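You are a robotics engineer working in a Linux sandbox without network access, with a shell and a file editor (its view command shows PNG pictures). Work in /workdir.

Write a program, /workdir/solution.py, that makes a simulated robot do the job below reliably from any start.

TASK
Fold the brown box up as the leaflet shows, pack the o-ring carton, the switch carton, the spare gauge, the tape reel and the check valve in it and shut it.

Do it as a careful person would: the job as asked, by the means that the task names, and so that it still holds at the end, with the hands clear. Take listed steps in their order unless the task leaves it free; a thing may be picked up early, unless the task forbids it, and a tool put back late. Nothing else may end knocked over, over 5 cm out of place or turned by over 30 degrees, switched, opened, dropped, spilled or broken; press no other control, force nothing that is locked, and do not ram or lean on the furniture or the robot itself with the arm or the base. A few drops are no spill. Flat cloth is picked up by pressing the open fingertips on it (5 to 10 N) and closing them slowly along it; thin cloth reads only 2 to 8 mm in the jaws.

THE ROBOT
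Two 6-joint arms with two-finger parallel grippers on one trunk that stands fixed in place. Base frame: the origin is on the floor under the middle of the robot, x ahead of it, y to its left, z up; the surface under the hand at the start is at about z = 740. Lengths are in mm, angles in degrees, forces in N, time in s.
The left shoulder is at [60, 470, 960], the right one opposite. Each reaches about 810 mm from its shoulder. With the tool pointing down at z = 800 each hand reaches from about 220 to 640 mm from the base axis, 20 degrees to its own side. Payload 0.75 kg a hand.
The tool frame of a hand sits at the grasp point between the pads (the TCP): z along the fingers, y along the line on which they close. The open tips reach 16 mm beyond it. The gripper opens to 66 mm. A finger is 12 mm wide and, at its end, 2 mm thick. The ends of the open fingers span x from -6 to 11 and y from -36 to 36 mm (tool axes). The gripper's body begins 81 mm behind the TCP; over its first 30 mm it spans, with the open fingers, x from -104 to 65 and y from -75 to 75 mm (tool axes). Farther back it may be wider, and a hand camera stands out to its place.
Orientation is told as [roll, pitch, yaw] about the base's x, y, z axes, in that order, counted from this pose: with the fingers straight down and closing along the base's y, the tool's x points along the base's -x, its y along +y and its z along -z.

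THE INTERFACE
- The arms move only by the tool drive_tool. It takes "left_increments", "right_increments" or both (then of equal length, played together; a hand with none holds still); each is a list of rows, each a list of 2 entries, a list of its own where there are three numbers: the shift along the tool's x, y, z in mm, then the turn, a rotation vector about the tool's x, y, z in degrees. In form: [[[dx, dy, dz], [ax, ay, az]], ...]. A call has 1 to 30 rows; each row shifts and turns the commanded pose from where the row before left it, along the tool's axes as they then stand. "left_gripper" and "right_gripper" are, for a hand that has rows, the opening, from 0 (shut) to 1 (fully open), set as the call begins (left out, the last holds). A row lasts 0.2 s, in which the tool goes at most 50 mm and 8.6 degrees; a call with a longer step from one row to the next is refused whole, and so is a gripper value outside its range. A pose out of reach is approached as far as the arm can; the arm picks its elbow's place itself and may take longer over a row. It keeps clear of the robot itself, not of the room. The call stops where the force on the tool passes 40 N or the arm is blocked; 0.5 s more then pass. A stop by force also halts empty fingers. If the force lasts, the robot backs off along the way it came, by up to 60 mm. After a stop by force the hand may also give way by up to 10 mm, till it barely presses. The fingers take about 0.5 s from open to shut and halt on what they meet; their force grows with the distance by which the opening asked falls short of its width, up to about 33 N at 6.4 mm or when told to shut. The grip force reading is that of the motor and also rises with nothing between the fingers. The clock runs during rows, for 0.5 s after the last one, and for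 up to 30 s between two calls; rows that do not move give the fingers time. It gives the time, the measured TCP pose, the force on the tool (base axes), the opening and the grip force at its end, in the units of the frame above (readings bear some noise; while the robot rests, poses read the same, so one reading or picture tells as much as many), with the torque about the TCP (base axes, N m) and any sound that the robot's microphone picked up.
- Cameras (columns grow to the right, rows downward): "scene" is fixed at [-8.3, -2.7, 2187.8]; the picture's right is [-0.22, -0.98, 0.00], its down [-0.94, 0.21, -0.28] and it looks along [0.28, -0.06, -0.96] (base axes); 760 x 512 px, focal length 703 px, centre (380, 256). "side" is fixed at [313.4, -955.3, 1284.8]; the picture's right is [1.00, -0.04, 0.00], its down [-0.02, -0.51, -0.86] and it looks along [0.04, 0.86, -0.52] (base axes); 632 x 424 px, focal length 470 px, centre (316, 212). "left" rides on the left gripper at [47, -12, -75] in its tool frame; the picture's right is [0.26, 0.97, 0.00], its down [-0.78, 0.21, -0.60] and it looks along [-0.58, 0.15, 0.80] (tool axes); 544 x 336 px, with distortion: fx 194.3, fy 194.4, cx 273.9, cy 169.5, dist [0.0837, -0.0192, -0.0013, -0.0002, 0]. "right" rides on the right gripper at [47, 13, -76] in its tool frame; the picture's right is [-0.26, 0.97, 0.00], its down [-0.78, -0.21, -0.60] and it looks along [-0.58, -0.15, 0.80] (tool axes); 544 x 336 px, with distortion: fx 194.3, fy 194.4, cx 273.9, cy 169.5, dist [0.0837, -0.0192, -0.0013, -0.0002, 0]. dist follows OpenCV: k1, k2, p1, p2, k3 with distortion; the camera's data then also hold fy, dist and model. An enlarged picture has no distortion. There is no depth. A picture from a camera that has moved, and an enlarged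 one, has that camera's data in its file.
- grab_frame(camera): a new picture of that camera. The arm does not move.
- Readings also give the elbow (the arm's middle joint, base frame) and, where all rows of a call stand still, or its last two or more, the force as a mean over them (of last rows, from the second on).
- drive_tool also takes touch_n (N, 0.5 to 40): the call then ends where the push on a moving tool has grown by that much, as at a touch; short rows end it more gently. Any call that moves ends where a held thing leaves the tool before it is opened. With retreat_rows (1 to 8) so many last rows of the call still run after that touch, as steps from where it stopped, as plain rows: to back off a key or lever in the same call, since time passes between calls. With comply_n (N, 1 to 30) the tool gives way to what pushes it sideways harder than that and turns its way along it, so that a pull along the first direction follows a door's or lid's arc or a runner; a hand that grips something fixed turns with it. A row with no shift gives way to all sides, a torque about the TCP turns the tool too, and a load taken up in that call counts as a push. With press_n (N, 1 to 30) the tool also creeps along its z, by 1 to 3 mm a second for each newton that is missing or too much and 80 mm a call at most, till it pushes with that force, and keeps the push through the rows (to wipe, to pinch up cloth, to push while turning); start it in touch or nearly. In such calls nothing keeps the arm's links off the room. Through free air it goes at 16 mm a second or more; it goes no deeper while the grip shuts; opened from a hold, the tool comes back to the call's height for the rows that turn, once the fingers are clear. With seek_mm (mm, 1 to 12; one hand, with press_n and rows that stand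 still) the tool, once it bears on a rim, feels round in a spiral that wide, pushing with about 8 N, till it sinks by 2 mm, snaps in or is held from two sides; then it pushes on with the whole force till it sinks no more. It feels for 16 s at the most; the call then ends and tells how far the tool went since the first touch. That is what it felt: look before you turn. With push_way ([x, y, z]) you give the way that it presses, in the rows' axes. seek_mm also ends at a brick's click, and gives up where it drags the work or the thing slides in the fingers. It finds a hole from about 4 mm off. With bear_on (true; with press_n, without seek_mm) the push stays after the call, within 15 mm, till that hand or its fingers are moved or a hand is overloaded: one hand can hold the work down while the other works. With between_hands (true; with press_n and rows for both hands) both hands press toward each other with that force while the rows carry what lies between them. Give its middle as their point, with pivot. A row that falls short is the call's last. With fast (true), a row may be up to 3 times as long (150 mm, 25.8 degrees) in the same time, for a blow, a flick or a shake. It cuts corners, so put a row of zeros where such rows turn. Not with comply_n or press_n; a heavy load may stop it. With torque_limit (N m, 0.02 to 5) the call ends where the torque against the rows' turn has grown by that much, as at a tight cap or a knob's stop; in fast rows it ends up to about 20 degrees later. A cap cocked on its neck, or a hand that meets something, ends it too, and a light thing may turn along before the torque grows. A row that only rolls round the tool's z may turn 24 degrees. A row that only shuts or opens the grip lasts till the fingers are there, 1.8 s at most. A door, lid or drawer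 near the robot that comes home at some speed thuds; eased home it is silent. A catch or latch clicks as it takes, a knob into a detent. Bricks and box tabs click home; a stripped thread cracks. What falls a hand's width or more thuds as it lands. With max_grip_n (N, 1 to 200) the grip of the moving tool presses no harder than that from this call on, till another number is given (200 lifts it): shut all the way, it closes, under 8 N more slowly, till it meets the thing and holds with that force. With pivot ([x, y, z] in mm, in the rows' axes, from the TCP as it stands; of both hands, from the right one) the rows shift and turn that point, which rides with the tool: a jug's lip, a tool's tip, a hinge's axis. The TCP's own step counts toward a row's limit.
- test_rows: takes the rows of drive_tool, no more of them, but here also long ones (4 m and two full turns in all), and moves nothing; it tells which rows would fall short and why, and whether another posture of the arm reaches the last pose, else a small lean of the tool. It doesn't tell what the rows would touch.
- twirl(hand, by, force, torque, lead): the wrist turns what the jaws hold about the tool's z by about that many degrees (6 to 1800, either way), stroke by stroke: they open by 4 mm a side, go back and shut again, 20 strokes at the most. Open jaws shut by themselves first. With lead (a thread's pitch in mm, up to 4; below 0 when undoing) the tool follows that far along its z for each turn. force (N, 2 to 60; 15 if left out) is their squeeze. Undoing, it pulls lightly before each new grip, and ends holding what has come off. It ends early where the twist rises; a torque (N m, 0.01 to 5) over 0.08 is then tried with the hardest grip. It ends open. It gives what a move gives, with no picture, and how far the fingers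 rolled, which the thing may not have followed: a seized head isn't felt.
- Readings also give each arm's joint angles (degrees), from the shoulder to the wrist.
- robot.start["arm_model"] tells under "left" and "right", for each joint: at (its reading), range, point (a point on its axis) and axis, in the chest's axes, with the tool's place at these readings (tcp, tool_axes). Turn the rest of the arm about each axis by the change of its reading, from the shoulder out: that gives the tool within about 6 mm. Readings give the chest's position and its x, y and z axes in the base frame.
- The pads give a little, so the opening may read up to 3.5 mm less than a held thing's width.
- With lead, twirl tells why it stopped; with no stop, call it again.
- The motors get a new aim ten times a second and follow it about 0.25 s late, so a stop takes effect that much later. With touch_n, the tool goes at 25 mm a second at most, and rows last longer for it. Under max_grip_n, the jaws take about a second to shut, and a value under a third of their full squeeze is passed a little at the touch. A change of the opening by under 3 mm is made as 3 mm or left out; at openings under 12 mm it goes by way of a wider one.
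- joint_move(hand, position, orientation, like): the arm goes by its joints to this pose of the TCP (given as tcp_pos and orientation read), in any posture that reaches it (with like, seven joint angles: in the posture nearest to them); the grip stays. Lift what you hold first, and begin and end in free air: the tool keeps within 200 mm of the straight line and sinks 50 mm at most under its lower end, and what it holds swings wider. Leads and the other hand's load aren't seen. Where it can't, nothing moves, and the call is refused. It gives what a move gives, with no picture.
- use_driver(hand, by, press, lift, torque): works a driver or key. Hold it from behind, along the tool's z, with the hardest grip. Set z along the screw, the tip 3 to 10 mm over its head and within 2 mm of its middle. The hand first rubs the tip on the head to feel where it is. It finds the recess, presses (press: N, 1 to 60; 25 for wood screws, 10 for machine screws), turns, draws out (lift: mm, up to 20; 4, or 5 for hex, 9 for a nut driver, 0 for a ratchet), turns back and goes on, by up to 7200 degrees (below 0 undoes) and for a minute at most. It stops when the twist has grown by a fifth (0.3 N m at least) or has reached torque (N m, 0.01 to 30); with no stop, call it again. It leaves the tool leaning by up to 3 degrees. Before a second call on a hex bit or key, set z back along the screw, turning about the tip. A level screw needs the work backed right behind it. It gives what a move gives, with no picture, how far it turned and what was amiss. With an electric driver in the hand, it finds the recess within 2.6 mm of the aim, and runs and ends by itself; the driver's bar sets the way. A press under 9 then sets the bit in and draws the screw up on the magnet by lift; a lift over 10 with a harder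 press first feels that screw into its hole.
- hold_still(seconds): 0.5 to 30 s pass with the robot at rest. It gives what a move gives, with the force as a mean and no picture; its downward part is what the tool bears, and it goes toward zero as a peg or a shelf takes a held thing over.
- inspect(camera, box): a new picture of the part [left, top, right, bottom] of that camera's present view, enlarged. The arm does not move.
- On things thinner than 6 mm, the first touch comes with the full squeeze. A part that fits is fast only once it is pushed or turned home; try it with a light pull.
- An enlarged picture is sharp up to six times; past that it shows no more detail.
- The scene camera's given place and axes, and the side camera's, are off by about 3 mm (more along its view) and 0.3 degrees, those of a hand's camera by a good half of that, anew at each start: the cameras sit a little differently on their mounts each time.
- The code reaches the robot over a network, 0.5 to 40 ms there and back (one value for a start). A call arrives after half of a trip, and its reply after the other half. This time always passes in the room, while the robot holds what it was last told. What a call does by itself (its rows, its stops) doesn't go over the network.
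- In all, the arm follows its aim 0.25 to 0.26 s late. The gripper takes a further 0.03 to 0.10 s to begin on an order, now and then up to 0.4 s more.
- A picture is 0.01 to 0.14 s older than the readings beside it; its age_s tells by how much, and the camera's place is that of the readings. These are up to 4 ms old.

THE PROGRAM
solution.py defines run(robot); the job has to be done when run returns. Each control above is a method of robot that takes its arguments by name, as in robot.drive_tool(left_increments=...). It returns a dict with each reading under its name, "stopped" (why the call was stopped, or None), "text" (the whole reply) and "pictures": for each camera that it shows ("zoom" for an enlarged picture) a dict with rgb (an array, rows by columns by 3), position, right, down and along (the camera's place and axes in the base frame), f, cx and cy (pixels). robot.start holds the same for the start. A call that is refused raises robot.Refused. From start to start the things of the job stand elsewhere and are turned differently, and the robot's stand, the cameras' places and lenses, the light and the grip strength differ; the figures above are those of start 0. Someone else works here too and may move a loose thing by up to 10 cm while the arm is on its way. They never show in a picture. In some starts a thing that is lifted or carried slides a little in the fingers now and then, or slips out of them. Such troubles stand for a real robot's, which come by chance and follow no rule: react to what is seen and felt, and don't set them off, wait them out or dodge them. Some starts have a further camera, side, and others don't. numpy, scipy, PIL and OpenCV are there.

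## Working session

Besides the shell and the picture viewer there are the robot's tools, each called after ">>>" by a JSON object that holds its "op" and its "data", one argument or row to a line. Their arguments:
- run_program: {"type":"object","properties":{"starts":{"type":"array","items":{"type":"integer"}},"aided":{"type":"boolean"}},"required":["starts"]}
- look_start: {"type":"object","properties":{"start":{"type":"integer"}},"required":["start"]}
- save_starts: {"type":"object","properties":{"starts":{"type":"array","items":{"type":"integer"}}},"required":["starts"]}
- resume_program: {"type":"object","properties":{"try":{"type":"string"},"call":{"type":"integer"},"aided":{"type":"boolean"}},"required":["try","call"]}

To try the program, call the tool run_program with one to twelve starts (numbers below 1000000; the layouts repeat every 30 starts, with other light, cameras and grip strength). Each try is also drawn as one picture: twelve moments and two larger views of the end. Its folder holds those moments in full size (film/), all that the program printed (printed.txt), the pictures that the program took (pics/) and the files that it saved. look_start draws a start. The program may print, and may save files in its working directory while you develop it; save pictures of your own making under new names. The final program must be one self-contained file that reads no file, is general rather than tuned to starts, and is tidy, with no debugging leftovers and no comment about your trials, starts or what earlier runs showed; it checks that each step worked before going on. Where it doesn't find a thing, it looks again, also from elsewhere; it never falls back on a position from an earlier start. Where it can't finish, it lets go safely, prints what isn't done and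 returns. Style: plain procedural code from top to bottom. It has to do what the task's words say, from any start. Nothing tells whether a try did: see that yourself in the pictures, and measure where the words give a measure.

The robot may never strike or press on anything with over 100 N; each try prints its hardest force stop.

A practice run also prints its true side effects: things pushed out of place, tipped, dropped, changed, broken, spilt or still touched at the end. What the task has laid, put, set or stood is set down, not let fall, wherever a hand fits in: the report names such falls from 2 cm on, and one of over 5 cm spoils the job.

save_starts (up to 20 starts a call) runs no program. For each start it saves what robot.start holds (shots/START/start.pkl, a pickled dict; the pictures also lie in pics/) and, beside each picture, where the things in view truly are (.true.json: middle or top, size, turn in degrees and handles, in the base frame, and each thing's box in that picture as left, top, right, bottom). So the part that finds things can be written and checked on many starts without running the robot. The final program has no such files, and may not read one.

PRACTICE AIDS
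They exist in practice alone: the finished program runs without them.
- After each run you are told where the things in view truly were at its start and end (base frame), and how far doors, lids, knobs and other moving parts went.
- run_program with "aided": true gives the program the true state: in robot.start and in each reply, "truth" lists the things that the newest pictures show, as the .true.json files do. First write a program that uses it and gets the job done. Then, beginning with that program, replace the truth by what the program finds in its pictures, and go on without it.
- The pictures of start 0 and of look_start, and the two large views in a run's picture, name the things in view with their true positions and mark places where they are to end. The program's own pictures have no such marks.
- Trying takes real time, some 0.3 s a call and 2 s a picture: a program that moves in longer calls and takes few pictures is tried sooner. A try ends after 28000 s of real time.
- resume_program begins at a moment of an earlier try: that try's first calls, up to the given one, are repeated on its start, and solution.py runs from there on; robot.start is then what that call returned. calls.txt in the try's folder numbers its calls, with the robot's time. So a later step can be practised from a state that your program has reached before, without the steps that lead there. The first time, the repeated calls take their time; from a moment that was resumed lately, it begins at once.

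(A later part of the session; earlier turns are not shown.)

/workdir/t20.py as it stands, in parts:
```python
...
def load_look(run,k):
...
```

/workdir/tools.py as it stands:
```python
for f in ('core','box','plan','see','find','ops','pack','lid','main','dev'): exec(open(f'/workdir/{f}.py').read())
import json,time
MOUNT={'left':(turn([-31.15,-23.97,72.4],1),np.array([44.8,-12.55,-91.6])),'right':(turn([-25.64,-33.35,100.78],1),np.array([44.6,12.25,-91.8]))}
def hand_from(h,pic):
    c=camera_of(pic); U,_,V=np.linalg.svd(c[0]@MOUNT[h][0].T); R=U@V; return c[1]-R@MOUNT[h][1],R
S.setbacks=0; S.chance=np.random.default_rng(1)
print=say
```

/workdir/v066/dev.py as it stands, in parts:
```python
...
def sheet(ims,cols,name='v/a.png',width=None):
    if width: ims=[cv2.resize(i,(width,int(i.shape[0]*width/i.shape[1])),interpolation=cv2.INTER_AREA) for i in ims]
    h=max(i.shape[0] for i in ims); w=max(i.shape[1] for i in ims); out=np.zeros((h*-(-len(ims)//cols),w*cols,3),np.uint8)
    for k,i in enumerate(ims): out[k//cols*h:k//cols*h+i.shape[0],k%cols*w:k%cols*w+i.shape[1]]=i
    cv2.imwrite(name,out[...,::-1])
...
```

```bash
cd /workdir; cat find.py; ls runs | tail -20; for d in runs/066_*; do echo $d; grep -E "^(####|FAILED|END)|was stopped" $d/log.txt | cut -c1-170; done
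```

```text
# Each thing: length, width and height, and how it looks from above (colour, then a rectangle or a disc).
CLOTH, CARD, WHITE, PRINT = (74, 100, 98), (85, 70, 38), (195, 198, 163), (142, 146, 115)
THINGS = {
    "tape reel": ((52, 52, 17), [((46, 81, 124), 0, 0, 26), (WHITE, 0, 0, 19), ((45, 50, 37), 0, 0, 6.5)]),
    "o-ring carton": ((60, 40, 20), [((140, 45, 29), -30, -20, 30, 20), (WHITE, -27, 1, 27, 17),
                                     (PRINT, -24, 5, 24, 13), ((167, 110, 85), -22, -12, 22, -5)]),
    "spare gauge": ((42, 42, 22), [((130, 115, 50), 18, -5, 35, 5), ((35, 40, 32), 0, 0, 21), ((182, 187, 158), 0, 0, 19)]),
    "switch carton": ((65, 30, 20), [((37, 110, 45), -32.5, -15, 32.5, 15), (WHITE, -29.5, 0, 29.5, 12.5),
                                     (PRINT, -26, 3, 26, 9), ((103, 148, 92), -9, -9, 9, -4)]),
    "check valve": ((68, 24, 20), [((50, 80, 105), -34, -7, 34, 7), ((112, 122, 94), -31, -7.5, 31, 7.5),
                                   ((127, 136, 104), -20, -12, 20, 12), (WHITE, -15, -7, 15, 7), (PRINT, -13, -3, 13, 3)]),
}


def hues(rgb):
    """Lightness and two colour differences, on which the light's strength and cast are only offsets."""
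    red, green, blue = cv2.split(np.log(rgb.astype(np.float32) + 20))
    return cv2.merge([0.3 * (red + green + blue), 1.5 * (red - green), 0.75 * (red + green) - 1.5 * blue])


def is_cloth(rgb):
    red, green, blue = cv2.split(rgb.astype(np.float32))
    return (blue > 1.12 * red) & (green > 1.1 * red) & (blue > 0.8 * green) & (blue < 1.25 * green) & (blue > 35)


def from_above(view, image, z, step, middle=(500, 0), half=(400, 700)):
    """An image of a view laid out on a level plane; also the x and y of its rows and columns."""
    xs, ys = (np.arange(m - h, m + h, step) for m, h in zip(middle, half))
    grid = np.stack([*np.meshgrid(xs, ys, indexing="ij"), np.full((len(xs), len(ys)), z)], -1)
    pixels = project(view.picture, view.camera, grid.reshape(-1, 3)).reshape(len(xs), len(ys), 2)
    return cv2.remap(image, pixels.astype(np.float32), None, cv2.INTER_LINEAR), xs, ys


def outside(shape, points):
    """How far points lie outside a rectangle or a disc."""
    if len(shape) == 3:
        return np.linalg.norm(points - shape[:2], axis=-1) - shape[2]
    return np.maximum(shape[:2] - points, points - shape[2:]).max(-1)


def body(name, x, y, yaw):
    """Points all through a thing that lies at this place."""
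    grid = np.mgrid[-36:37:4, -28:29:4].reshape(2, -1).T.astype(float)
    grid = grid[np.min([outside(shape, grid) for _, *shape in THINGS[name][1]], 0) <= 1.5]
    points = np.vstack([np.insert(grid, 2, z, 1) for z in (8, THINGS[name][0][2] + 2)])
    return points @ rot_z(np.radians(yaw)).T + [x, y, TABLE]


def painted(name, yaw, step, ground):
    """A thing as it looks from above, and the weight of each pixel of that."""
    n = int(44 / step)
    grid = np.mgrid[-n:n + 1, -n:n + 1].transpose(1, 2, 0) * step @ rot_z(np.radians(yaw))[:2, :2]
    image, nearest = np.zeros((2 * n + 1, 2 * n + 1, 3)) + ground, np.inf
    for colour, *shape in THINGS[name][1]:
        image += np.clip(0.5 - outside(shape, grid) / (1.5 * step), 0, 1)[..., None] * (colour - image)
        nearest = np.minimum(nearest, outside(shape, grid))
    return hues(image), np.interp(nearest, (0, 1, 6, 7), (1, 0.5, 0.5, 0))


def likeness(image, pattern, weight):
    """How like a pattern an image is at each place, 1 at the most."""
    def total(a, b):
        return cv2.matchTemplate(a, b.astype(np.float32), cv2.TM_CCORR)
    weight = weight / weight.sum()
    mean = (pattern * weight[..., None]).sum((0, 1))
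    means = np.dstack([total(plane, weight) for plane in cv2.split(image)])
    spread, wanted = total((image * image).sum(2), weight) - (means * means).sum(2), (((pattern - mean) ** 2).sum(2) * weight).sum()
    return (total(image, (pattern - mean) * weight[..., None]) / np.sqrt(wanted * np.maximum(spread, 0.3 * wanted))
            - (means - mean) ** 2 @ [0.2, 0.6, 0.6])


def match(view, name, middle, half, step, yaws, allowed=None):
    """The place and turn at which a thing best fits a view, on the table or on the card: (likeness, x, y, yaw)."""
    rgb, n, best = view.picture["rgb"], int(44 / step), (-1.0, 0, 0, 0)
    cloth = rgb[is_cloth(rgb)]
    for floor, ground in ((0, CLOTH), (3, CARD)):
        image, xs, ys = from_above(view, rgb, TABLE + floor + THINGS[name][0][2], step, middle, np.add(half, 44))
        image = hues(image * (CLOTH / np.median(cloth, 0) if len(cloth) > 500 else 1.0))
        places = np.meshgrid(xs[n:-n], ys[n:-n], indexing="ij")
        free = (floor_at(places) == floor) & (allowed(*places) if allowed else True)
        for yaw in ([0] if name == "tape reel" else yaws) if free.any() else []:
            _, value, _, (column, row) = cv2.minMaxLoc(likeness(image, *painted(name, yaw, step, ground)) * free)
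            best = max(best, (value, xs[row + n], ys[column + n], yaw))
    return best


def floor_at(place):
    """How thick the card is under a place, or under many."""
    points = np.column_stack([np.ravel(place[0]), np.ravel(place[1]), np.zeros(np.size(place[0]))])
    on = [within(name, (points + TABLE * UP - t) @ R) for name, (R, t) in placed(S.box).items() if R[2, 2] > 0.99 and t[2] < TABLE + 30]
    return 3.0 * np.any(on, 0).reshape(np.shape(place[0]))


def patches(mask, share):
    """The convex hull of those patches of a mask that have at least this share of the largest one's area."""
    _, labels, stats, _ = cv2.connectedComponentsWithStats(mask)
    kept = np.isin(labels, 1 + np.flatnonzero(stats[1:, 4] >= share * stats[1:, 4].max())).astype(np.uint8)
    return cv2.fillConvexPoly(np.zeros_like(kept), cv2.convexHull(cv2.findNonZero(kept)), 1)


def survey(view):
    """Note the table's top, and the leaflet that leans back on it."""
    rgb, xs, ys = from_above(view, view.picture["rgb"], TABLE, 5.0, (560, 0), (440, 800))
    rgb, square = cv2.medianBlur(rgb, 3), np.ones((5, 5))
    cloth = cv2.morphologyEx(is_cloth(rgb).astype(np.uint8), cv2.MORPH_OPEN, square)
    top, (column, row, width, depth) = np.zeros_like(cloth), cv2.boundingRect(patches(cloth, 0.005))
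    top[row:row + depth, column:column + width] = 1
    paper = cv2.dilate(top, np.ones((81, 1))) & (rgb.min(2) > 1.15 * np.median(rgb[cloth > 0][:, 2]))
    sheet = patches(cv2.morphologyEx(paper, cv2.MORPH_CLOSE, square), 1.0)
    rows, columns = (index[::7] for index in np.nonzero(sheet))
    height = 0.75 * (xs[rows] - xs[sheet.argmax(0)[columns]])
    points, eye = np.column_stack([xs[rows], ys[columns], np.full(len(rows), TABLE)]), view.camera[1]
    S.leaflet = (points + (eye - points) * (height / (eye[2] - TABLE))[:, None])[height < 200]
    S.table = SimpleNamespace(xs=xs, ys=ys, front=xs[row], edge=5.0 * cv2.distanceTransform(top & ~sheet, cv2.DIST_L2, 5))


def inland(x, y):
    """How far places are from the table's edges and the leaflet."""
    t = S.table
    return t.edge[np.clip(np.searchsorted(t.xs, x), 0, len(t.xs) - 1), np.clip(np.searchsorted(t.ys, y), 0, len(t.ys) - 1)]


def refine(view, name, found, half):
    """A closer fit of a thing near where it was found."""
    rough = match(view, name, found[1:3], (half, half), 1.5, range(0, 360, 10))
    return match(view, name, rough[1:3], (3, 3), 0.75, rough[3] + np.arange(-8, 9, 2))


def search(view, name):
    """The likeliest place of a thing on the table, apart from where the others are."""
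    def allowed(x, y):
        return np.all([np.hypot(x - a, y - b) > 22 for n, (a, b, _) in S.things.items() if n != name] + [inland(x, y) > 0], 0)
    return match(view, name, (500, 0), (400, 700), 2.5, range(0, 360, 15), allowed)


def find_things():
    """See from above where the things are now; for one that does not show, look with the hands' cameras too."""
    park()
    view, known, S.things = scene_view(), S.things, {}
    for name, place in known.items():
        found = match(view, name, place[:2], (6, 6), 1.5, place[2] + np.arange(-10, 11, 5))
        if found[0] > 0.62:
            S.things[name] = place
    for name in [name for name in THINGS if name not in S.things]:
        found = search(view, name)
        found = refine(scene_view(np.array([*found[1:3], TABLE + 20]), 110), name, found, 20)
        if found[0] > 0.6:
            S.things[name] = found[1:]
    for hand, x, y in [(hand, x, -SENSE[hand] * y) for hand in HANDS for x, y in ((330, 470), (480, 400), (400, 120))]:
        if len(S.things) < len(THINGS):
            drive({hand: swing(hand, (np.array([x, y, 930.0]), lean(SENSE[hand] * 20, 20, 180)))}, {hand: 66}, wait=4)
            view = hand_view(hand)
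            for name in [name for name in THINGS if name not in S.things]:
                found = refine(view, name, search(view, name), 10)
                if found[0] > 0.68:
                    S.things[name] = found[1:]
            park()
    seen_things()


def seen_things():
    pass
065_start3
065_start5
065_start6
065_start7
065_start8
065_start9
066_start0
066_start10
066_start12
066_start14
066_start15
066_start16
066_start17
066_start2
066_start5
066_start6
066_start7
066_start8
067_start5
068_start15
runs/066_start0
#### done finding the blank t=74 real 69 
pinch was stopped: stopped in row 2 (left hand): the force on the tool passed its limit at 40 N (the readings are from after the stop); the commanded pose is now the meas
#### done raising the sides t=772 real 1306 BE+=-41 S+=91 FE+=-41 FE-=-29 S-=89 BE-=-26
#### done turning the ears in t=1282 real 2036 BE+=95 S+=87 FE+=95 FE-=94 S-=88 BE-=94
#### done locking the front wall t=1418 real 2221 BE+=94 S+=89 front=90 FE+=90 rim=88 inner=91 FE-=90 S-=89 BE-=94
FAILED creasing the lid's wings and flap the wing+ panel does not stay up
runs/066_start10
#### done finding the blank t=74 real 71 
pinch was stopped: stopped in row 1 (left hand): the force on the tool passed its limit at 40 N (the readings are from after the stop); the commanded pose is now the meas
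#### done raising the sides t=614 real 991 S+=93 FE+=-41 BE+=-41 FE-=-37 S-=90 BE-=-37
#### done turning the ears in t=1143 real 1830 S+=88 FE+=95 BE+=95 FE-=94 S-=88 BE-=94
#### done locking the front wall t=1284 real 2033 S+=90 FE+=90 BE+=95 front=90 rim=89 inner=90 FE-=90 S-=90 BE-=94
#### done creasing the lid's wings and flap t=1824 real 2802 S+=90 FE+=90 flap=70 BE+=94 front=90 W-=90 rim=89 inner=90 FE-=90 S-=90 BE-=93 W+=96
#### done packing t=2037 real 3085 S+=90 FE+=90 flap=70 BE+=94 front=90 W-=90 rim=89 inner=90 FE-=90 S-=90 BE-=93 W+=96
#### done shutting the lid t=2145 real 3279 S+=90 FE+=90 lid=94 flap=85 BE+=94 front=90 W-=90 back=91 rim=89 inner=90 FE-=90 S-=90 BE-=93 W+=96
END S+=90 FE+=90 lid=94 flap=85 BE+=94 front=90 W-=90 back=91 rim=89 inner=90 FE-=90 S-=90 BE-=93 W+=96
runs/066_start12
#### done finding the blank t=73 real 82 
pinch was stopped: stopped in row 1 (left hand): the force on the tool passed its limit at 40 N (the readings are from after the stop); the commanded pose is now the meas
bend was stopped: a pose is out of reach
#### done raising the sides t=624 real 1043 FE+=-43 S+=94 BE+=-42 FE-=-37 S-=90 BE-=-37
#### done turning the ears in t=1205 real 1947 FE+=95 S+=88 BE+=95 FE-=94 S-=89 BE-=94
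#### done locking the front wall t=1336 real 2127 FE+=90 S+=90 front=90 rim=87 inner=92 BE+=95 FE-=90 S-=89 BE-=94
FAILED creasing the lid's wings and flap the wing+ panel does not stay up
runs/066_start14
#### done finding the blank t=75 real 69 
#### done raising the sides t=554 real 830 BE+=-39 S+=91 FE+=-39 FE-=-38 S-=91 BE-=-38
#### done turning the ears in t=1067 real 1700 BE+=94 S+=89 FE+=95 FE-=94 S-=90 BE-=94
#### done locking the front wall t=1206 real 1892 BE+=94 S+=90 FE+=90 front=90 rim=88 inner=91 FE-=90 S-=90 BE-=94
drag was stopped: stopped in row 3 (left hand): the force on the tool passed its limit at 40 N (the readings are from after the stop); the commanded pose is now the measu
#### done creasing the lid's wings and flap t=1604 real 2430 W+=92 BE+=93 flap=70 S+=90 FE+=90 front=90 rim=95 inner=85 FE-=90 S-=90 BE-=93 W-=91
#### done packing t=1870 real 2756 W+=92 BE+=93 flap=70 S+=90 FE+=90 front=90 rim=95 inner=85 FE-=90 S-=90 BE-=92 W-=91
#### done shutting the lid t=1980 real 2987 W+=92 lid=94 BE+=93 flap=85 S+=90 FE+=90 front=90 rim=95 back=90 inner=85 FE-=90 S-=90 BE-=92 W-=91
END W+=92 lid=94 BE+=93 flap=85 S+=90 FE+=90 front=90 rim=95 back=90 inner=85 FE-=90 S-=90 BE-=92 W-=91
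runs/066_start15
#### done finding the blank t=75 real 78 
bend was stopped: a pose is out of reach
#### done raising the sides t=723 real 1199 FE+=-43 S+=94 BE+=-42 FE-=-36 S-=89 BE-=-36
#### done turning the ears in t=1249 real 1947 FE+=95 S+=89 BE+=96 FE-=94 S-=88 BE-=94
#### done locking the front wall t=1383 real 2131 FE+=90 front=90 S+=90 rim=90 inner=89 BE+=95 FE-=90 S-=89 BE-=94
#### done creasing the lid's wings and flap t=1782 real 2704 FE+=90 front=90 S+=90 rim=90 inner=89 BE+=94 W+=98 FE-=90 S-=89 BE-=93 flap=72 W-=91
#### done packing t=2060 real 3070 FE+=90 front=90 S+=90 rim=90 inner=89 BE+=94 W+=98 FE-=90 S-=89 BE-=93 flap=72 W-=91
FAILED shutting the lid the lid does not stay shut
runs/066_start16
#### done finding the blank t=75 real 84 
pinch was stopped: stopped in row 1 (left hand): the force on the tool passed its limit at 40 N (the readings are from after the stop); the commanded pose is now the meas
#### done raising the sides t=548 real 871 FE+=-42 S+=93 FE-=-38 S-=91 BE+=-42 BE-=-38
#### done turning the ears in t=1067 real 1744 FE+=95 S+=89 FE-=94 S-=90 BE+=95 BE-=94
#### done locking the front wall t=1203 real 1932 FE+=90 front=90 rim=81 inner=98 S+=90 FE-=90 S-=90 BE+=94 BE-=94
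#### done creasing the lid's wings and flap t=1581 real 2450 FE+=90 front=90 rim=82 inner=98 S+=90 flap=71 W+=97 FE-=90 S-=90 BE+=94 BE-=94 W-=91
#### done packing t=1906 real 2866 FE+=90 front=90 rim=82 inner=98 S+=90 flap=71 W+=97 FE-=90 S-=90 BE+=94 BE-=92 W-=91
shut_lid was stopped: stopped in row 10 (right hand): the force on the tool passed its limit at 40 N (the readings are from after the stop); the commanded pose is now the
shut_lid was stopped: stopped in row 8 (left hand): the force on the tool passed its limit at 40 N (the readings are from after the stop); the commanded pose is now the m
FAILED shutting the lid the lid does not stay shut
runs/066_start17
#### done finding the blank t=76 real 77 
#### done raising the sides t=406 real 626 BE+=-40 FE+=-40 S+=91 FE-=-39 S-=92 BE-=-39
#### done turning the ears in t=915 real 1525 BE+=95 FE+=95 S+=88 FE-=94 S-=90 BE-=95
#### done locking the front wall t=1058 real 1735 BE+=94 rim=93 inner=86 FE+=90 front=90 S+=90 FE-=90 S-=90 BE-=94
#### done creasing the lid's wings and flap t=1443 real 2233 W+=97 BE+=94 rim=93 inner=87 FE+=90 front=90 S+=90 flap=71 FE-=90 S-=90 BE-=94 W-=92
#### done packing t=1724 real 2607 W+=97 BE+=94 rim=93 inner=87 FE+=90 front=90 S+=90 flap=71 FE-=90 S-=90 BE-=94 W-=92
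shut_lid was stopped: stopped in row 8 (left hand): the force on the tool passed its limit at 43 N (the readings are from after the stop); the commanded pose is now the m
FAILED shutting the lid the lid does not stay shut
runs/066_start2
#### done finding the blank t=73 real 82 
pinch was stopped: stopped in row 1 (left hand): the force on the tool passed its limit at 40 N (the readings are from after the stop); the commanded pose is now the meas
#### done raising the sides t=790 real 1297 S+=91 FE+=-40 BE+=-40 FE-=-38 S-=90 BE-=-38
#### done turning the ears in t=1305 real 2032 S+=88 FE+=95 BE+=95 FE-=94 S-=88 BE-=94
#### done locking the front wall t=1437 real 2206 S+=90 front=90 FE+=90 rim=81 inner=98 BE+=95 FE-=90 S-=90 BE-=94
#### done creasing the lid's wings and flap t=1920 real 2931 S+=90 front=90 FE+=90 W-=91 rim=81 inner=98 flap=71 BE+=94 FE-=90 S-=90 W+=97 BE-=93
#### done packing t=2152 real 3205 S+=90 front=90 FE+=90 W-=91 rim=81 inner=98 flap=71 BE+=94 FE-=90 S-=90 W+=97 BE-=85
#### done shutting the lid t=2259 real 3427 S+=90 front=90 FE+=90 W-=90 rim=82 inner=97 lid=94 flap=86 back=90 BE+=94 FE-=90 S-=90 W+=96 BE-=85
END S+=90 front=90 FE+=90 W-=90 rim=82 inner=97 lid=94 flap=86 back=90 BE+=94 FE-=90 S-=90 W+=96 BE-=85
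runs/066_start5
#### done finding the blank t=74 real 83 
#### done raising the sides t=422 real 638 S-=91 BE-=-40 FE-=-40 FE+=-38 BE+=-38 S+=91
#### done turning the ears in t=937 real 1533 S-=88 BE-=94 FE-=95 FE+=94 BE+=94 S+=89
#### done locking the front wall t=1072 real 1725 S-=90 BE-=94 rim=94 inner=86 front=90 FE-=90 FE+=90 BE+=94 S+=90
#### done creasing the lid's wings and flap t=1450 real 2217 S-=90 BE-=93 rim=93 inner=86 front=90 FE-=90 FE+=90 W-=97 flap=71 W+=91 BE+=93 S+=90
#### done packing t=1708 real 2554 S-=90 BE-=93 rim=93 inner=86 front=90 FE-=90 FE+=90 W-=97 flap=71 W+=91 BE+=93 S+=90
FAILED shutting the lid the lid does not stay shut
runs/066_start6
#### done finding the blank t=76 real 69 
#### done raising the sides t=585 real 890 S+=91 BE+=-39 FE+=-39 BE-=-35 FE-=-35 S-=89
#### done turning the ears in t=1121 real 1770 S+=88 BE+=96 FE+=95 BE-=95 FE-=94 S-=88
roll_front was stopped: stopped in row 3 (left hand): the force on the tool passed its limit at 40 N (the readings are from after the stop); the commanded pose is now the
roll_front was stopped: stopped in row 3 (left hand): the force on the tool passed its limit at 40 N (the readings are from after the stop); the commanded pose is now the
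pinch was stopped: the box is not where it was seen
pinch was stopped: the box is not where it was seen
pinch was stopped: the box is not where it was seen
pinch was stopped: the box is not where it was seen
pinch was stopped: the box is not where it was seen
pinch was stopped: the box is not where it was seen
pinch was stopped: the box is not where it was seen
pinch was stopped: the box is not where it was seen
pinch was stopped: the box is not where it was seen
pinch was stopped: the box is not where it was seen
pinch was stopped: the box is not where it was seen
pinch was stopped: the box is not where it was seen
pinch was stopped: the box is not where it was seen
pinch was stopped: the box is not where it was seen
FAILED locking the front wall the inner panel does not come off the table
runs/066_start7
#### done finding the blank t=74 real 69 
#### done raising the sides t=437 real 651 FE-=-39 BE-=-39 FE+=-37 S-=91 BE+=-37 S+=90
#### done turning the ears in t=953 real 1576 FE-=95 BE-=95 FE+=94 S-=88 BE+=95 S+=89
#### done locking the front wall t=1086 real 1771 inner=97 rim=82 front=90 FE-=90 BE-=94 FE+=90 S-=90 BE+=94 S+=90
#### done creasing the lid's wings and flap t=1433 real 2222 inner=97 rim=82 front=90 FE-=90 BE-=94 W-=92 FE+=90 S-=90 flap=71 W+=91 BE+=94 S+=90
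#### done packing t=1722 real 2615 inner=97 rim=82 front=90 FE-=90 BE-=94 W-=92 FE+=90 S-=90 flap=71 W+=91 BE+=94 S+=90
#### done shutting the lid t=1833 real 2814 inner=98 rim=81 front=90 FE-=90 BE-=94 W-=92 FE+=90 S-=90 back=91 flap=85 lid=95 W+=91 BE+=94 S+=90
END inner=98 rim=81 front=90 FE-=90 BE-=94 W-=92 FE+=90 S-=90 back=91 flap=85 lid=95 W+=91 BE+=94 S+=90
runs/066_start8
#### done finding the blank t=74 real 79 
#### done raising the sides t=509 real 813 BE+=-41 FE+=-41 FE-=-38 S+=93 S-=91 BE-=-38
#### done turning the ears in t=1031 real 1708 BE+=94 FE+=95 FE-=95 S+=89 S-=89 BE-=94
#### done locking the front wall t=1165 real 1893 front=90 BE+=94 rim=84 FE+=90 inner=95 FE-=90 S+=90 S-=90 BE-=94
FAILED creasing the lid's wings and flap the box is not to be seen
```

```bash
cd /workdir; cat sim2d.py; cat opt2d.py; cat t26.py; cat t14.py | head -70
```

```text
import numpy as np
np.set_printoptions(precision=1,suppress=True,linewidth=170)
r=np.radians
def d(a): return np.stack([np.cos(a),np.sin(a)],-1)
def n(a): return np.stack([np.sin(a),-np.cos(a)],-1)   # outer normal
def spot(l,f=None,s=80,u=30,b=90):
    H=np.array([86.5,1.5])+53.1*d(r(b))
    if f is None: return H+np.asarray(s)[...,None]*d(r(b+l))+1.5*n(r(b+l)),-n(r(b+l))
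    return H+162.9*d(r(b+l))+np.asarray(u)[...,None]*d(r(b+l+f))+1.5*n(r(b+l+f)),-n(r(b+l+f))
def cross(a,b): return a[...,0]*b[...,1]-a[...,1]*b[...,0]
def simulate(plan,N=200,seed=0,err=1.0,steps=450,feq=66,verbose=False,**fix):
    """plan: list of (tag,P1,F1,P2,F2,weight); linear in between"""
    g=np.random.default_rng(seed); U=lambda a,b:g.uniform(a,b,N)
    P=dict(mup=U(.4,1.1),mut=U(.2,.5),W=U(1.2,2.2),k=U(.8,1.6),muc=U(.3,.55),st=U(1,3)); P.update({k:U(*v) for k,v in fix.items()})
    e1,e2=err*g.normal(0,2.2,(N,2)),err*g.normal(0,2.2,(N,2)); ey=err*g.normal(0,2,N)
    K1,K2=np.linalg.inv([[3.3,-1.2],[-1.2,2.8]]),np.linalg.inv([[3.1,1.2],[1.2,2.5]])
    C1,C2=np.linalg.inv(K1),np.linalg.inv(K2)
    q=np.c_[ey,np.full(N,r(90)),r(plan[0][5])+np.zeros(N),np.full(N,r(feq-3))]; v=np.zeros((N,4))
    X=[plan[0][1]+e1+[1,6],plan[0][3]+e2]; V=[np.zeros((N,2)),np.zeros((N,2))]
    eq=np.c_[np.full(N,r(39)),r(.58*plan[0][5]-13)+np.zeros(N),np.full(N,r(feq))]; kk=P['k'][:,None]*57.3*np.array([1.1,1.05,1]); hf=np.zeros((N,3))
    tf=np.zeros(N); T=np.zeros((4,N)); kc=8.; M=np.array([60,3.5e5,6e5,5e4]); m=25.; out={}; hold=1
    for a,b in zip(plan,plan[1:]):
      ns=int(steps*b[6])
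      for i in range(ns):
        w=min(1,(i+1)/(ns*.85)); G=[(1-w)*(a[1]+a[2]@C1)+w*(b[1]+b[2]@C1)+e1,(1-w)*(a[3]+a[4]@C2)+w*(b[3]+b[4]@C2)+e2]
        ph=np.cumsum(q[:,1:],1); D=d(ph); Nn=n(ph)
        O=np.c_[86.5+q[:,0],np.full(N,1.5)]; H=O+53.1*D[:,0]; C=H+162.9*D[:,1]; E=C+44.5*D[:,2]
        Q=np.zeros((N,4)); down=P['W'].copy()
        def vel(pt,lv):
            u=np.c_[v[:,0],np.zeros(N)]
            for j,o in enumerate((O,H,C)[:lv]): x=pt-o; u=u+v[:,j+1,None]*np.c_[-x[:,1],x[:,0]]
            return u
        def apply(pt,F,lv,ext=True):
            if ext: Q[:,0]+=F[:,0]; down[:]-=F[:,1]
            for j,o in enumerate((O,H,C)[:lv]): Q[:,j+1]+=cross(pt-o,F)
        Fn=[]
        for j,(o,L,lv) in enumerate(((H,163,2),(C,45.5,3))):
            x=X[j]-o; s=(x*D[:,j+1]).sum(1); gap=(x*Nn[:,j+1]).sum(1)-1.5
            Nf=np.where((s>-1)&(s<L)&(gap>-4),np.maximum(0,-kc*gap),0)
            T[j]=np.clip(T[j]+kc*((V[j]-vel(X[j],lv))*D[:,j+1]).sum(1),-P['mup']*Nf,P['mup']*Nf)
            F=-Nf[:,None]*Nn[:,j+1]+T[j][:,None]*D[:,j+1]; apply(X[j],F,lv); Fn.append((Nf,s))
            V[j]=.85*V[j]+(P["st"][:,None]*(G[j]-X[j])@(K1,K2)[j]-F)/m; 
        tip=E+1.5*Nn[:,2]; dy,dz=-78+q[:,0]-tip[:,0],56-tip[:,1]; inside=(dy>0)&(dz>0); top=inside&(dz<dy); ut=vel(tip,3)
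        Nf=kc*np.where(inside,np.minimum(dy,dz),0)
        T[2]=np.clip(T[2]-kc*np.where(top,ut[:,0]-v[:,0],ut[:,1]),-P['muc']*Nf,P['muc']*Nf)
        apply(tip,np.where(top[:,None],np.c_[T[2],Nf],np.c_[Nf,T[2]]),3,False)
        apply(H+.55*(C-H),np.tile([0,-.2],(N,1)),2,False)
        al=180-np.degrees(ph[:,1]); bmin=r(87.3-(al-16)*.15)
        Q[:,1]+=kc*2800*(np.maximum(0,bmin-q[:,1])-np.maximum(0,q[:,1]-r(90.5)))
        eq=np.maximum(eq,.58*q[:,1:]-r(13)); hf=np.clip(hf-kk*30*v[:,1:],-kk*r(5),kk*r(5)); Q[:,1:]+=hf-kk*(q[:,1:]-eq)
        lim=P['mut']*np.maximum(down,0)+(20 if b[0]=='held' else 0); tf=np.clip(tf-kc*v[:,0],-lim,lim); Q[:,0]+=tf
        v=.9*v+Q/M; q+=v; X=[X[0]+V[0],X[1]+V[1]]
      out[b[0]]=dict(y=q[:,0]-ey,back=np.degrees(q[:,1]),lid=np.degrees(q[:,2]),flap=np.degrees(q[:,3]),N1=Fn[0][0],N2=Fn[1][0],u=Fn[1][1],d1z=X[0][:,1]-b[1][...,1]-e1[:,1],d2y=X[1][:,0]-b[3][...,0]-e2[:,0],d2z=X[1][:,1]-b[3][...,1]-e2[:,1],tipy=tip[:,0]-q[:,0],tipz=tip[:,1])
      if verbose: print('%-7s'%b[0],' '.join('%s %s'%(k,np.percentile(x,(5,50,95)).round(1 if k[0]=='N' else 0)) for k,x in out[b[0]].items()).replace('. ',' ').replace('.]',']').replace('  ',' '))
    last=out[plan[-1][0]]; ok=(last['tipz']<53)&(last['tipy']>-80)
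    return ok,out,P
Z=np.zeros(2)
def old():
    def push(l,F): p,i=spot(l,s=110); return p,F*i
    def tuck(l,f,u=30,gap=0): p,i=spot(l,f,u=u); return p-gap*i,max(0,f-65)/22*i
    pl=[('',*push(58,1.3),*tuck(58,65,gap=12),58,1),('held',*push(58,.8),*tuck(58,65,gap=12),0,2),('near',*push(58,.8),*tuck(58,65,gap=5),0,1)]
    for f,F in ((65,.8),(85,1.1),(105,1.5),(125,1.8)): pl.append(('t%d'%f,*push(58,F),*tuck(58,f),0,1))
    pl+=[('74',*push(73.75,2),*tuck(73.75,120),0,2),('in',*push(79,2),*tuck(79,106,16),0,1)]
    p=pl[-1][3]; pl.append(('left',*push(79,2),p+[-42,27],Z,0,1)); pl.append(('end',*push(84,2),p+[-42,27],Z,0,1))
    return pl
if __name__=='__main__':
    import time; t=time.time(); ok,out,P=simulate(old(),verbose=True); print(ok.mean(),time.time()-t)
    for k,x in P.items(): print(k,[ok[(x>a)&(x<=b)].mean().round(2) for a,b in zip(*(lambda e:(e,e[1:]))(np.percentile(x,(0,33,66,100))))])
from sim2d import *
import sys,time
A=lambda x:np.asarray(x,float)[...,None]
def new(s,l0,u,f1,f2,f3,Nb,Hb,Vf,Ts,lag):
    o=np.ones_like(s*1.0)
    def push(l,w): p,i=spot(l*o,s=s); return p,A(60/s+w*Nb)*i+A(w*Hb)*[-1,0]
    def tuck(l,f,w,u=u,gap=0): p,i=spot(l*o,f*o,u=u*o); return p-gap*i,A(np.maximum(0,f*o-65)/Ts)*i+A(w*Vf)*[0,1]
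    pl=[('',*push(l0,0),*tuck(l0,65,0,gap=12),l0,1),('held',*push(l0,0),*tuck(l0,65,0,gap=12),0,1),('near',*push(l0,0),*tuck(l0,65,0,gap=5),0,1)]
    for w in (0,.33,.67,1): pl.append(('t%.1f'%w,*push(l0,w),*tuck(l0-lag*w,65+w*(f1-65),w),0,1))
    pl+=[('74',*push(74,1),*tuck(74-lag,f2,1),0,2),('in',*push(80,1),*tuck(80,f3,.3,16),0,1)]
    p=pl[-1][3]; pl.append(('left',*push(80,.3),p+[-42,27],Z,0,1)); pl.append(('end',*push(85,.3),p+[-42,27],Z,0,.6))
    return pl
names='s l0 u f1 f2 f3 Nb Hb Vf Ts lag'.split()
HARD=dict(mup=(.25,.8),mut=(.15,.45))
if __name__=='__main__':
    for mup in ((.25,.4),(.4,.6)):
        ok,out,P=simulate(old(),N=300,mup=mup,err=1.3); print('old',mup,ok.mean(),np.percentile(out['t125']['y'],(5,50,95)),np.percentile(out['t125']['flap'],(5,50,95)))
    mean=np.array([80,61,30,120,120,108,1.5,1,.5,22,1.]); sd=np.array([20,3,4,8,8,8,1,1,.7,5,2.]); g=np.random.default_rng(0)
    lo=np.array([45,52,20,100,100,95,0,-1,-1,12,-4]); hi=np.array([130,66,38,145,140,130,6,5,3,60,8])
    for it in range(9):
        X=np.clip(g.normal(mean,sd,(2500,11)),lo,hi); ok,out,P=simulate(new(*X.T),N=2500,seed=it,err=1.4,steps=300,**HARD)
        sc=ok*(1+np.clip(out['74']['tipy']+78,0,10)/10)-abs(out['in']['y'])/25
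        Zs=(X-mean)/sd; F=np.c_[np.ones(len(X)),Zs,*[(x-x.mean())/x.std() for x in P.values()]]; c=np.linalg.lstsq(F,sc,rcond=None)[0][1:12]
        print(it,ok.mean().round(3),sc.mean().round(2),dict(zip(names,mean.round(1).tolist())),(c*100).round(),flush=True)
        mean=np.clip(mean+sd*np.clip(c*7,-.8,.8),lo,hi); sd*=.9
    ok,out,P=simulate(new(*mean),N=400,err=1.4,verbose=True,**HARD); print(ok.mean()); print('old',simulate(old(),N=400,err=1.4,**HARD)[0].mean())
exec(open('/workdir/t20.py').read().split("if __name__")[0])
ims=[]
for st,ks in ((2,[90]),(5,[72,74,76]),(7,[73]),(10,[90]),(14,[78]),(15,[83,85,87]),(16,[78,80,82]),(17,[72,74,76])):
    for k in ks:
        box,true,views,err=load_look('066_start%d'%st,k); S.box={**box,'flap':box['flap'] if st<15 else 30}
        t=time.time(); fit_lid(views); say(st,k,'back %.0f lid %.0f'%(S.box['back'],S.box['lid']),'was %.0f %.0f'%(box['back'],box['lid']),'true %.0f %.0f'%(true['back'],true['lid']),np.array([S.box[n]-true[n] for n in POSE]),round(time.time()-t))
        if st>=15: ims+=[overlay(v,v.camera,S.box) for v in views]
sheet(ims[:12],4,width=450)
exec(open('/workdir/t5.py').read().split("if __name__")[0])
import sys
class Fake:
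    Refused=KeyError
    def __init__(s,start):
        s.start=start; s.r={k:v for k,v in start.items() if k not in('pictures','truth')}; s.r['text']=''; s.r['stopped']=None; s.cmd={}; s.t=0; s.minw=0
    def put(s,h,p,R):
        s.cmd[h]=(p,R); q=inverse(h,p+R@TIP,R)[0]; p,R=forward(h,q+sag_and_play(q)[0])[:2]
        s.r[h+'_tcp_pos']=p-R@TIP; s.r[h+'_orientation']=Rotation.from_matrix(R@DOWN).as_euler('xyz',degrees=True); s.r[h+'_contact_force']=[0,0,20]
    def joint_move(s,hand,position,orientation):
        s.put(hand,np.array(position),Rotation.from_euler('xyz',orientation,degrees=True).as_matrix()@DOWN); s.r['time_s']+=.8; return dict(s.r)
    def drive_tool(s,**a):
        for h in HANDS:
            if h+'_increments' in a:
                p,R=s.cmd[h]; rows=a[h+'_increments']; assert 0<len(rows)<=30
                for d,w in rows:
                    if np.linalg.norm(d)>50 or np.linalg.norm(w)>8.6: say('LONG ROW',h,np.linalg.norm(d),np.linalg.norm(w),sys._getframe(2).f_code.co_name,sys._getframe(3).f_code.co_name)
                    p=p+R@d; R=R@turn(w,1)
                s.put(h,p,R); n=len(rows)
            if h+'_gripper' in a:
                assert h+'_increments' in a and 0<=a[h+'_gripper']<=1, a[h+'_gripper']
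                fn=[sys._getframe(k).f_code.co_name for k in (1,2,3)]
                s.r[h+'_gripper_width']=max(66*a[h+'_gripper'],55 if 'pinch' in fn else 3 if 'lift_lid' in fn else THINGS[sys._getframe(3).f_locals['name']][0][1] if fn[2]=='carry' else 8 if 'seat_tabs' in fn else 0)
        s.r['time_s']+=.5+.2*n; return dict(s.r,text='heard: click, click' if 'seat_tabs' in [sys._getframe(k).f_code.co_name for k in (1,2,3)] else '')
def heard(r): pass
def show(*a): pass
def snap(*a,**k): pass
def angles(): return ''
def note(*a):
    if a[0].split()[0] not in ('lack','seen') and not a[0].startswith('    r'): say('   ',*[str(x).replace('np.float64','')[:60] for x in a[:5]])
def look_over(*c):
    park()
    for n in c:
        if 'side' in n and S.box[n]>80 and len(c)==3: S.box.update({k:-40 for k in c[1:]}); S.box[n]=91
def look_close(*a,**k): pass
def find_things(): park()
def hand_view(h): return None
def in_place(v): return True
def scene_view(*a): return None
def fit_lid(v): S.box.update(back=84.,lid=90.)
def refine(v,name,found,half): return (.9,*found[1:])
for st in map(int,sys.argv[1:]):
    layout(st); start=pickle.load(open(f'shots/{st}/start.pkl','rb')); begin(Fake(start)); park(); say('=====',st)
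    for what,step in STEPS[1:]:
        t0=time.time(); step(); say('##',what,round(S.reply['time_s']),'cpu',round(time.time()-t0))
```

```bash
cd /workdir; cp v066/lid.py lid.py; cat t20.py | head -30; cat > t27.py <<'E'
exec(open('/workdir/t20.py').read().split("if __name__")[0])
ims=[]
for st,k in ((5,72),(2,90),(15,83),(16,78)):
    box,true,views,err=load_look('066_start%d'%st,k)
    for v in views:
        ims.append(v.picture['rgb']); 
    v=views[0]; ims.append(np.dstack([(v.brown*100+128).astype(np.uint8)]*3))
sheet(ims,3,width=520)
E
python3 t27.py
```

```text
exec(open('/workdir/tools.py').read())
import glob,re,sys,os
def pictures(run):
    calls=[int(l.split()[0]) for l in open(f'runs/{run}/calls.txt') if l.split()[-1] in('inspect','grab_frame')]
    pics=[p for p in sorted(glob.glob(f'runs/{run}/pics/*.png'),key=lambda p:int(os.path.basename(p).split('_')[0])) if not os.path.basename(p).startswith('000')]
    return calls,pics
def load_look(run,k):
    box,ta,cams,n=pickle.load(open(f'runs/{run}/look{k:02d}.pkl','rb')); calls,pics=pictures(run); assert len(calls)==len(pics),(len(calls),len(pics))
    cand=[p for c,p in zip(calls,pics) if c<=n][-len(cams):]; views=[]
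    for p,(h,c) in zip(cand,cams):
        pic={k:np.array(v) if isinstance(v,list) else v for k,v in json.load(open(p[:-3]+'json')).items()}; pic['rgb']=cv2.imread(p)[...,::-1].copy()
        hulls=[]
        if h:
            q,R=c[1]-0,None; U,_,V=np.linalg.svd(c[0]@MOUNT[h][0].T); R=U@V; hulls=hand_hulls(c[1]-R@MOUNT[h][1],R,0)[:2]+hand_hulls(c[1]-R@MOUNT[h][1],R,66)[:2]
        v=view_of(pic,c,hulls); v.hand=None; v.who=h; views.append(v)
    line=[l for l in open(f'runs/{run}/log.txt') if l.startswith('look%02d '%k)][0]
    err=np.array([float(x) for x in re.search(r'err \[(.*?)\]',line)[1].split()])
    true={**flat_box(*(np.array([box[n] for n in POSE])-err)),**ta}
    return box,true,views,err
def seen(*a): pass
if __name__=='__main__':
    run=sys.argv[1]; ks=[int(l[4:].split()[0]) for l in open(f'runs/{run}/log.txt') if re.match(r'look\d+ (s|l|r) ',l)]
    E0=dict(EDGES)
    for k in ks[8:-4:3]:
        box,true,views,err=load_look(run,k); out=[]
        for mode in (0,1):
            EDGES.update({n:e if mode else e[e[:,6]>0] for n,e in E0.items()})
            S.box=dict(box); ag=fit_box(views,{'x':10,'y':10,'yaw':4},(6,4,3)); out.append((np.array([S.box[n]-box[n] for n in POSE]),sum(ag.values())))
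        print(k,views[0].who,'err',err,out,'front %.0f'%box['front'])
```

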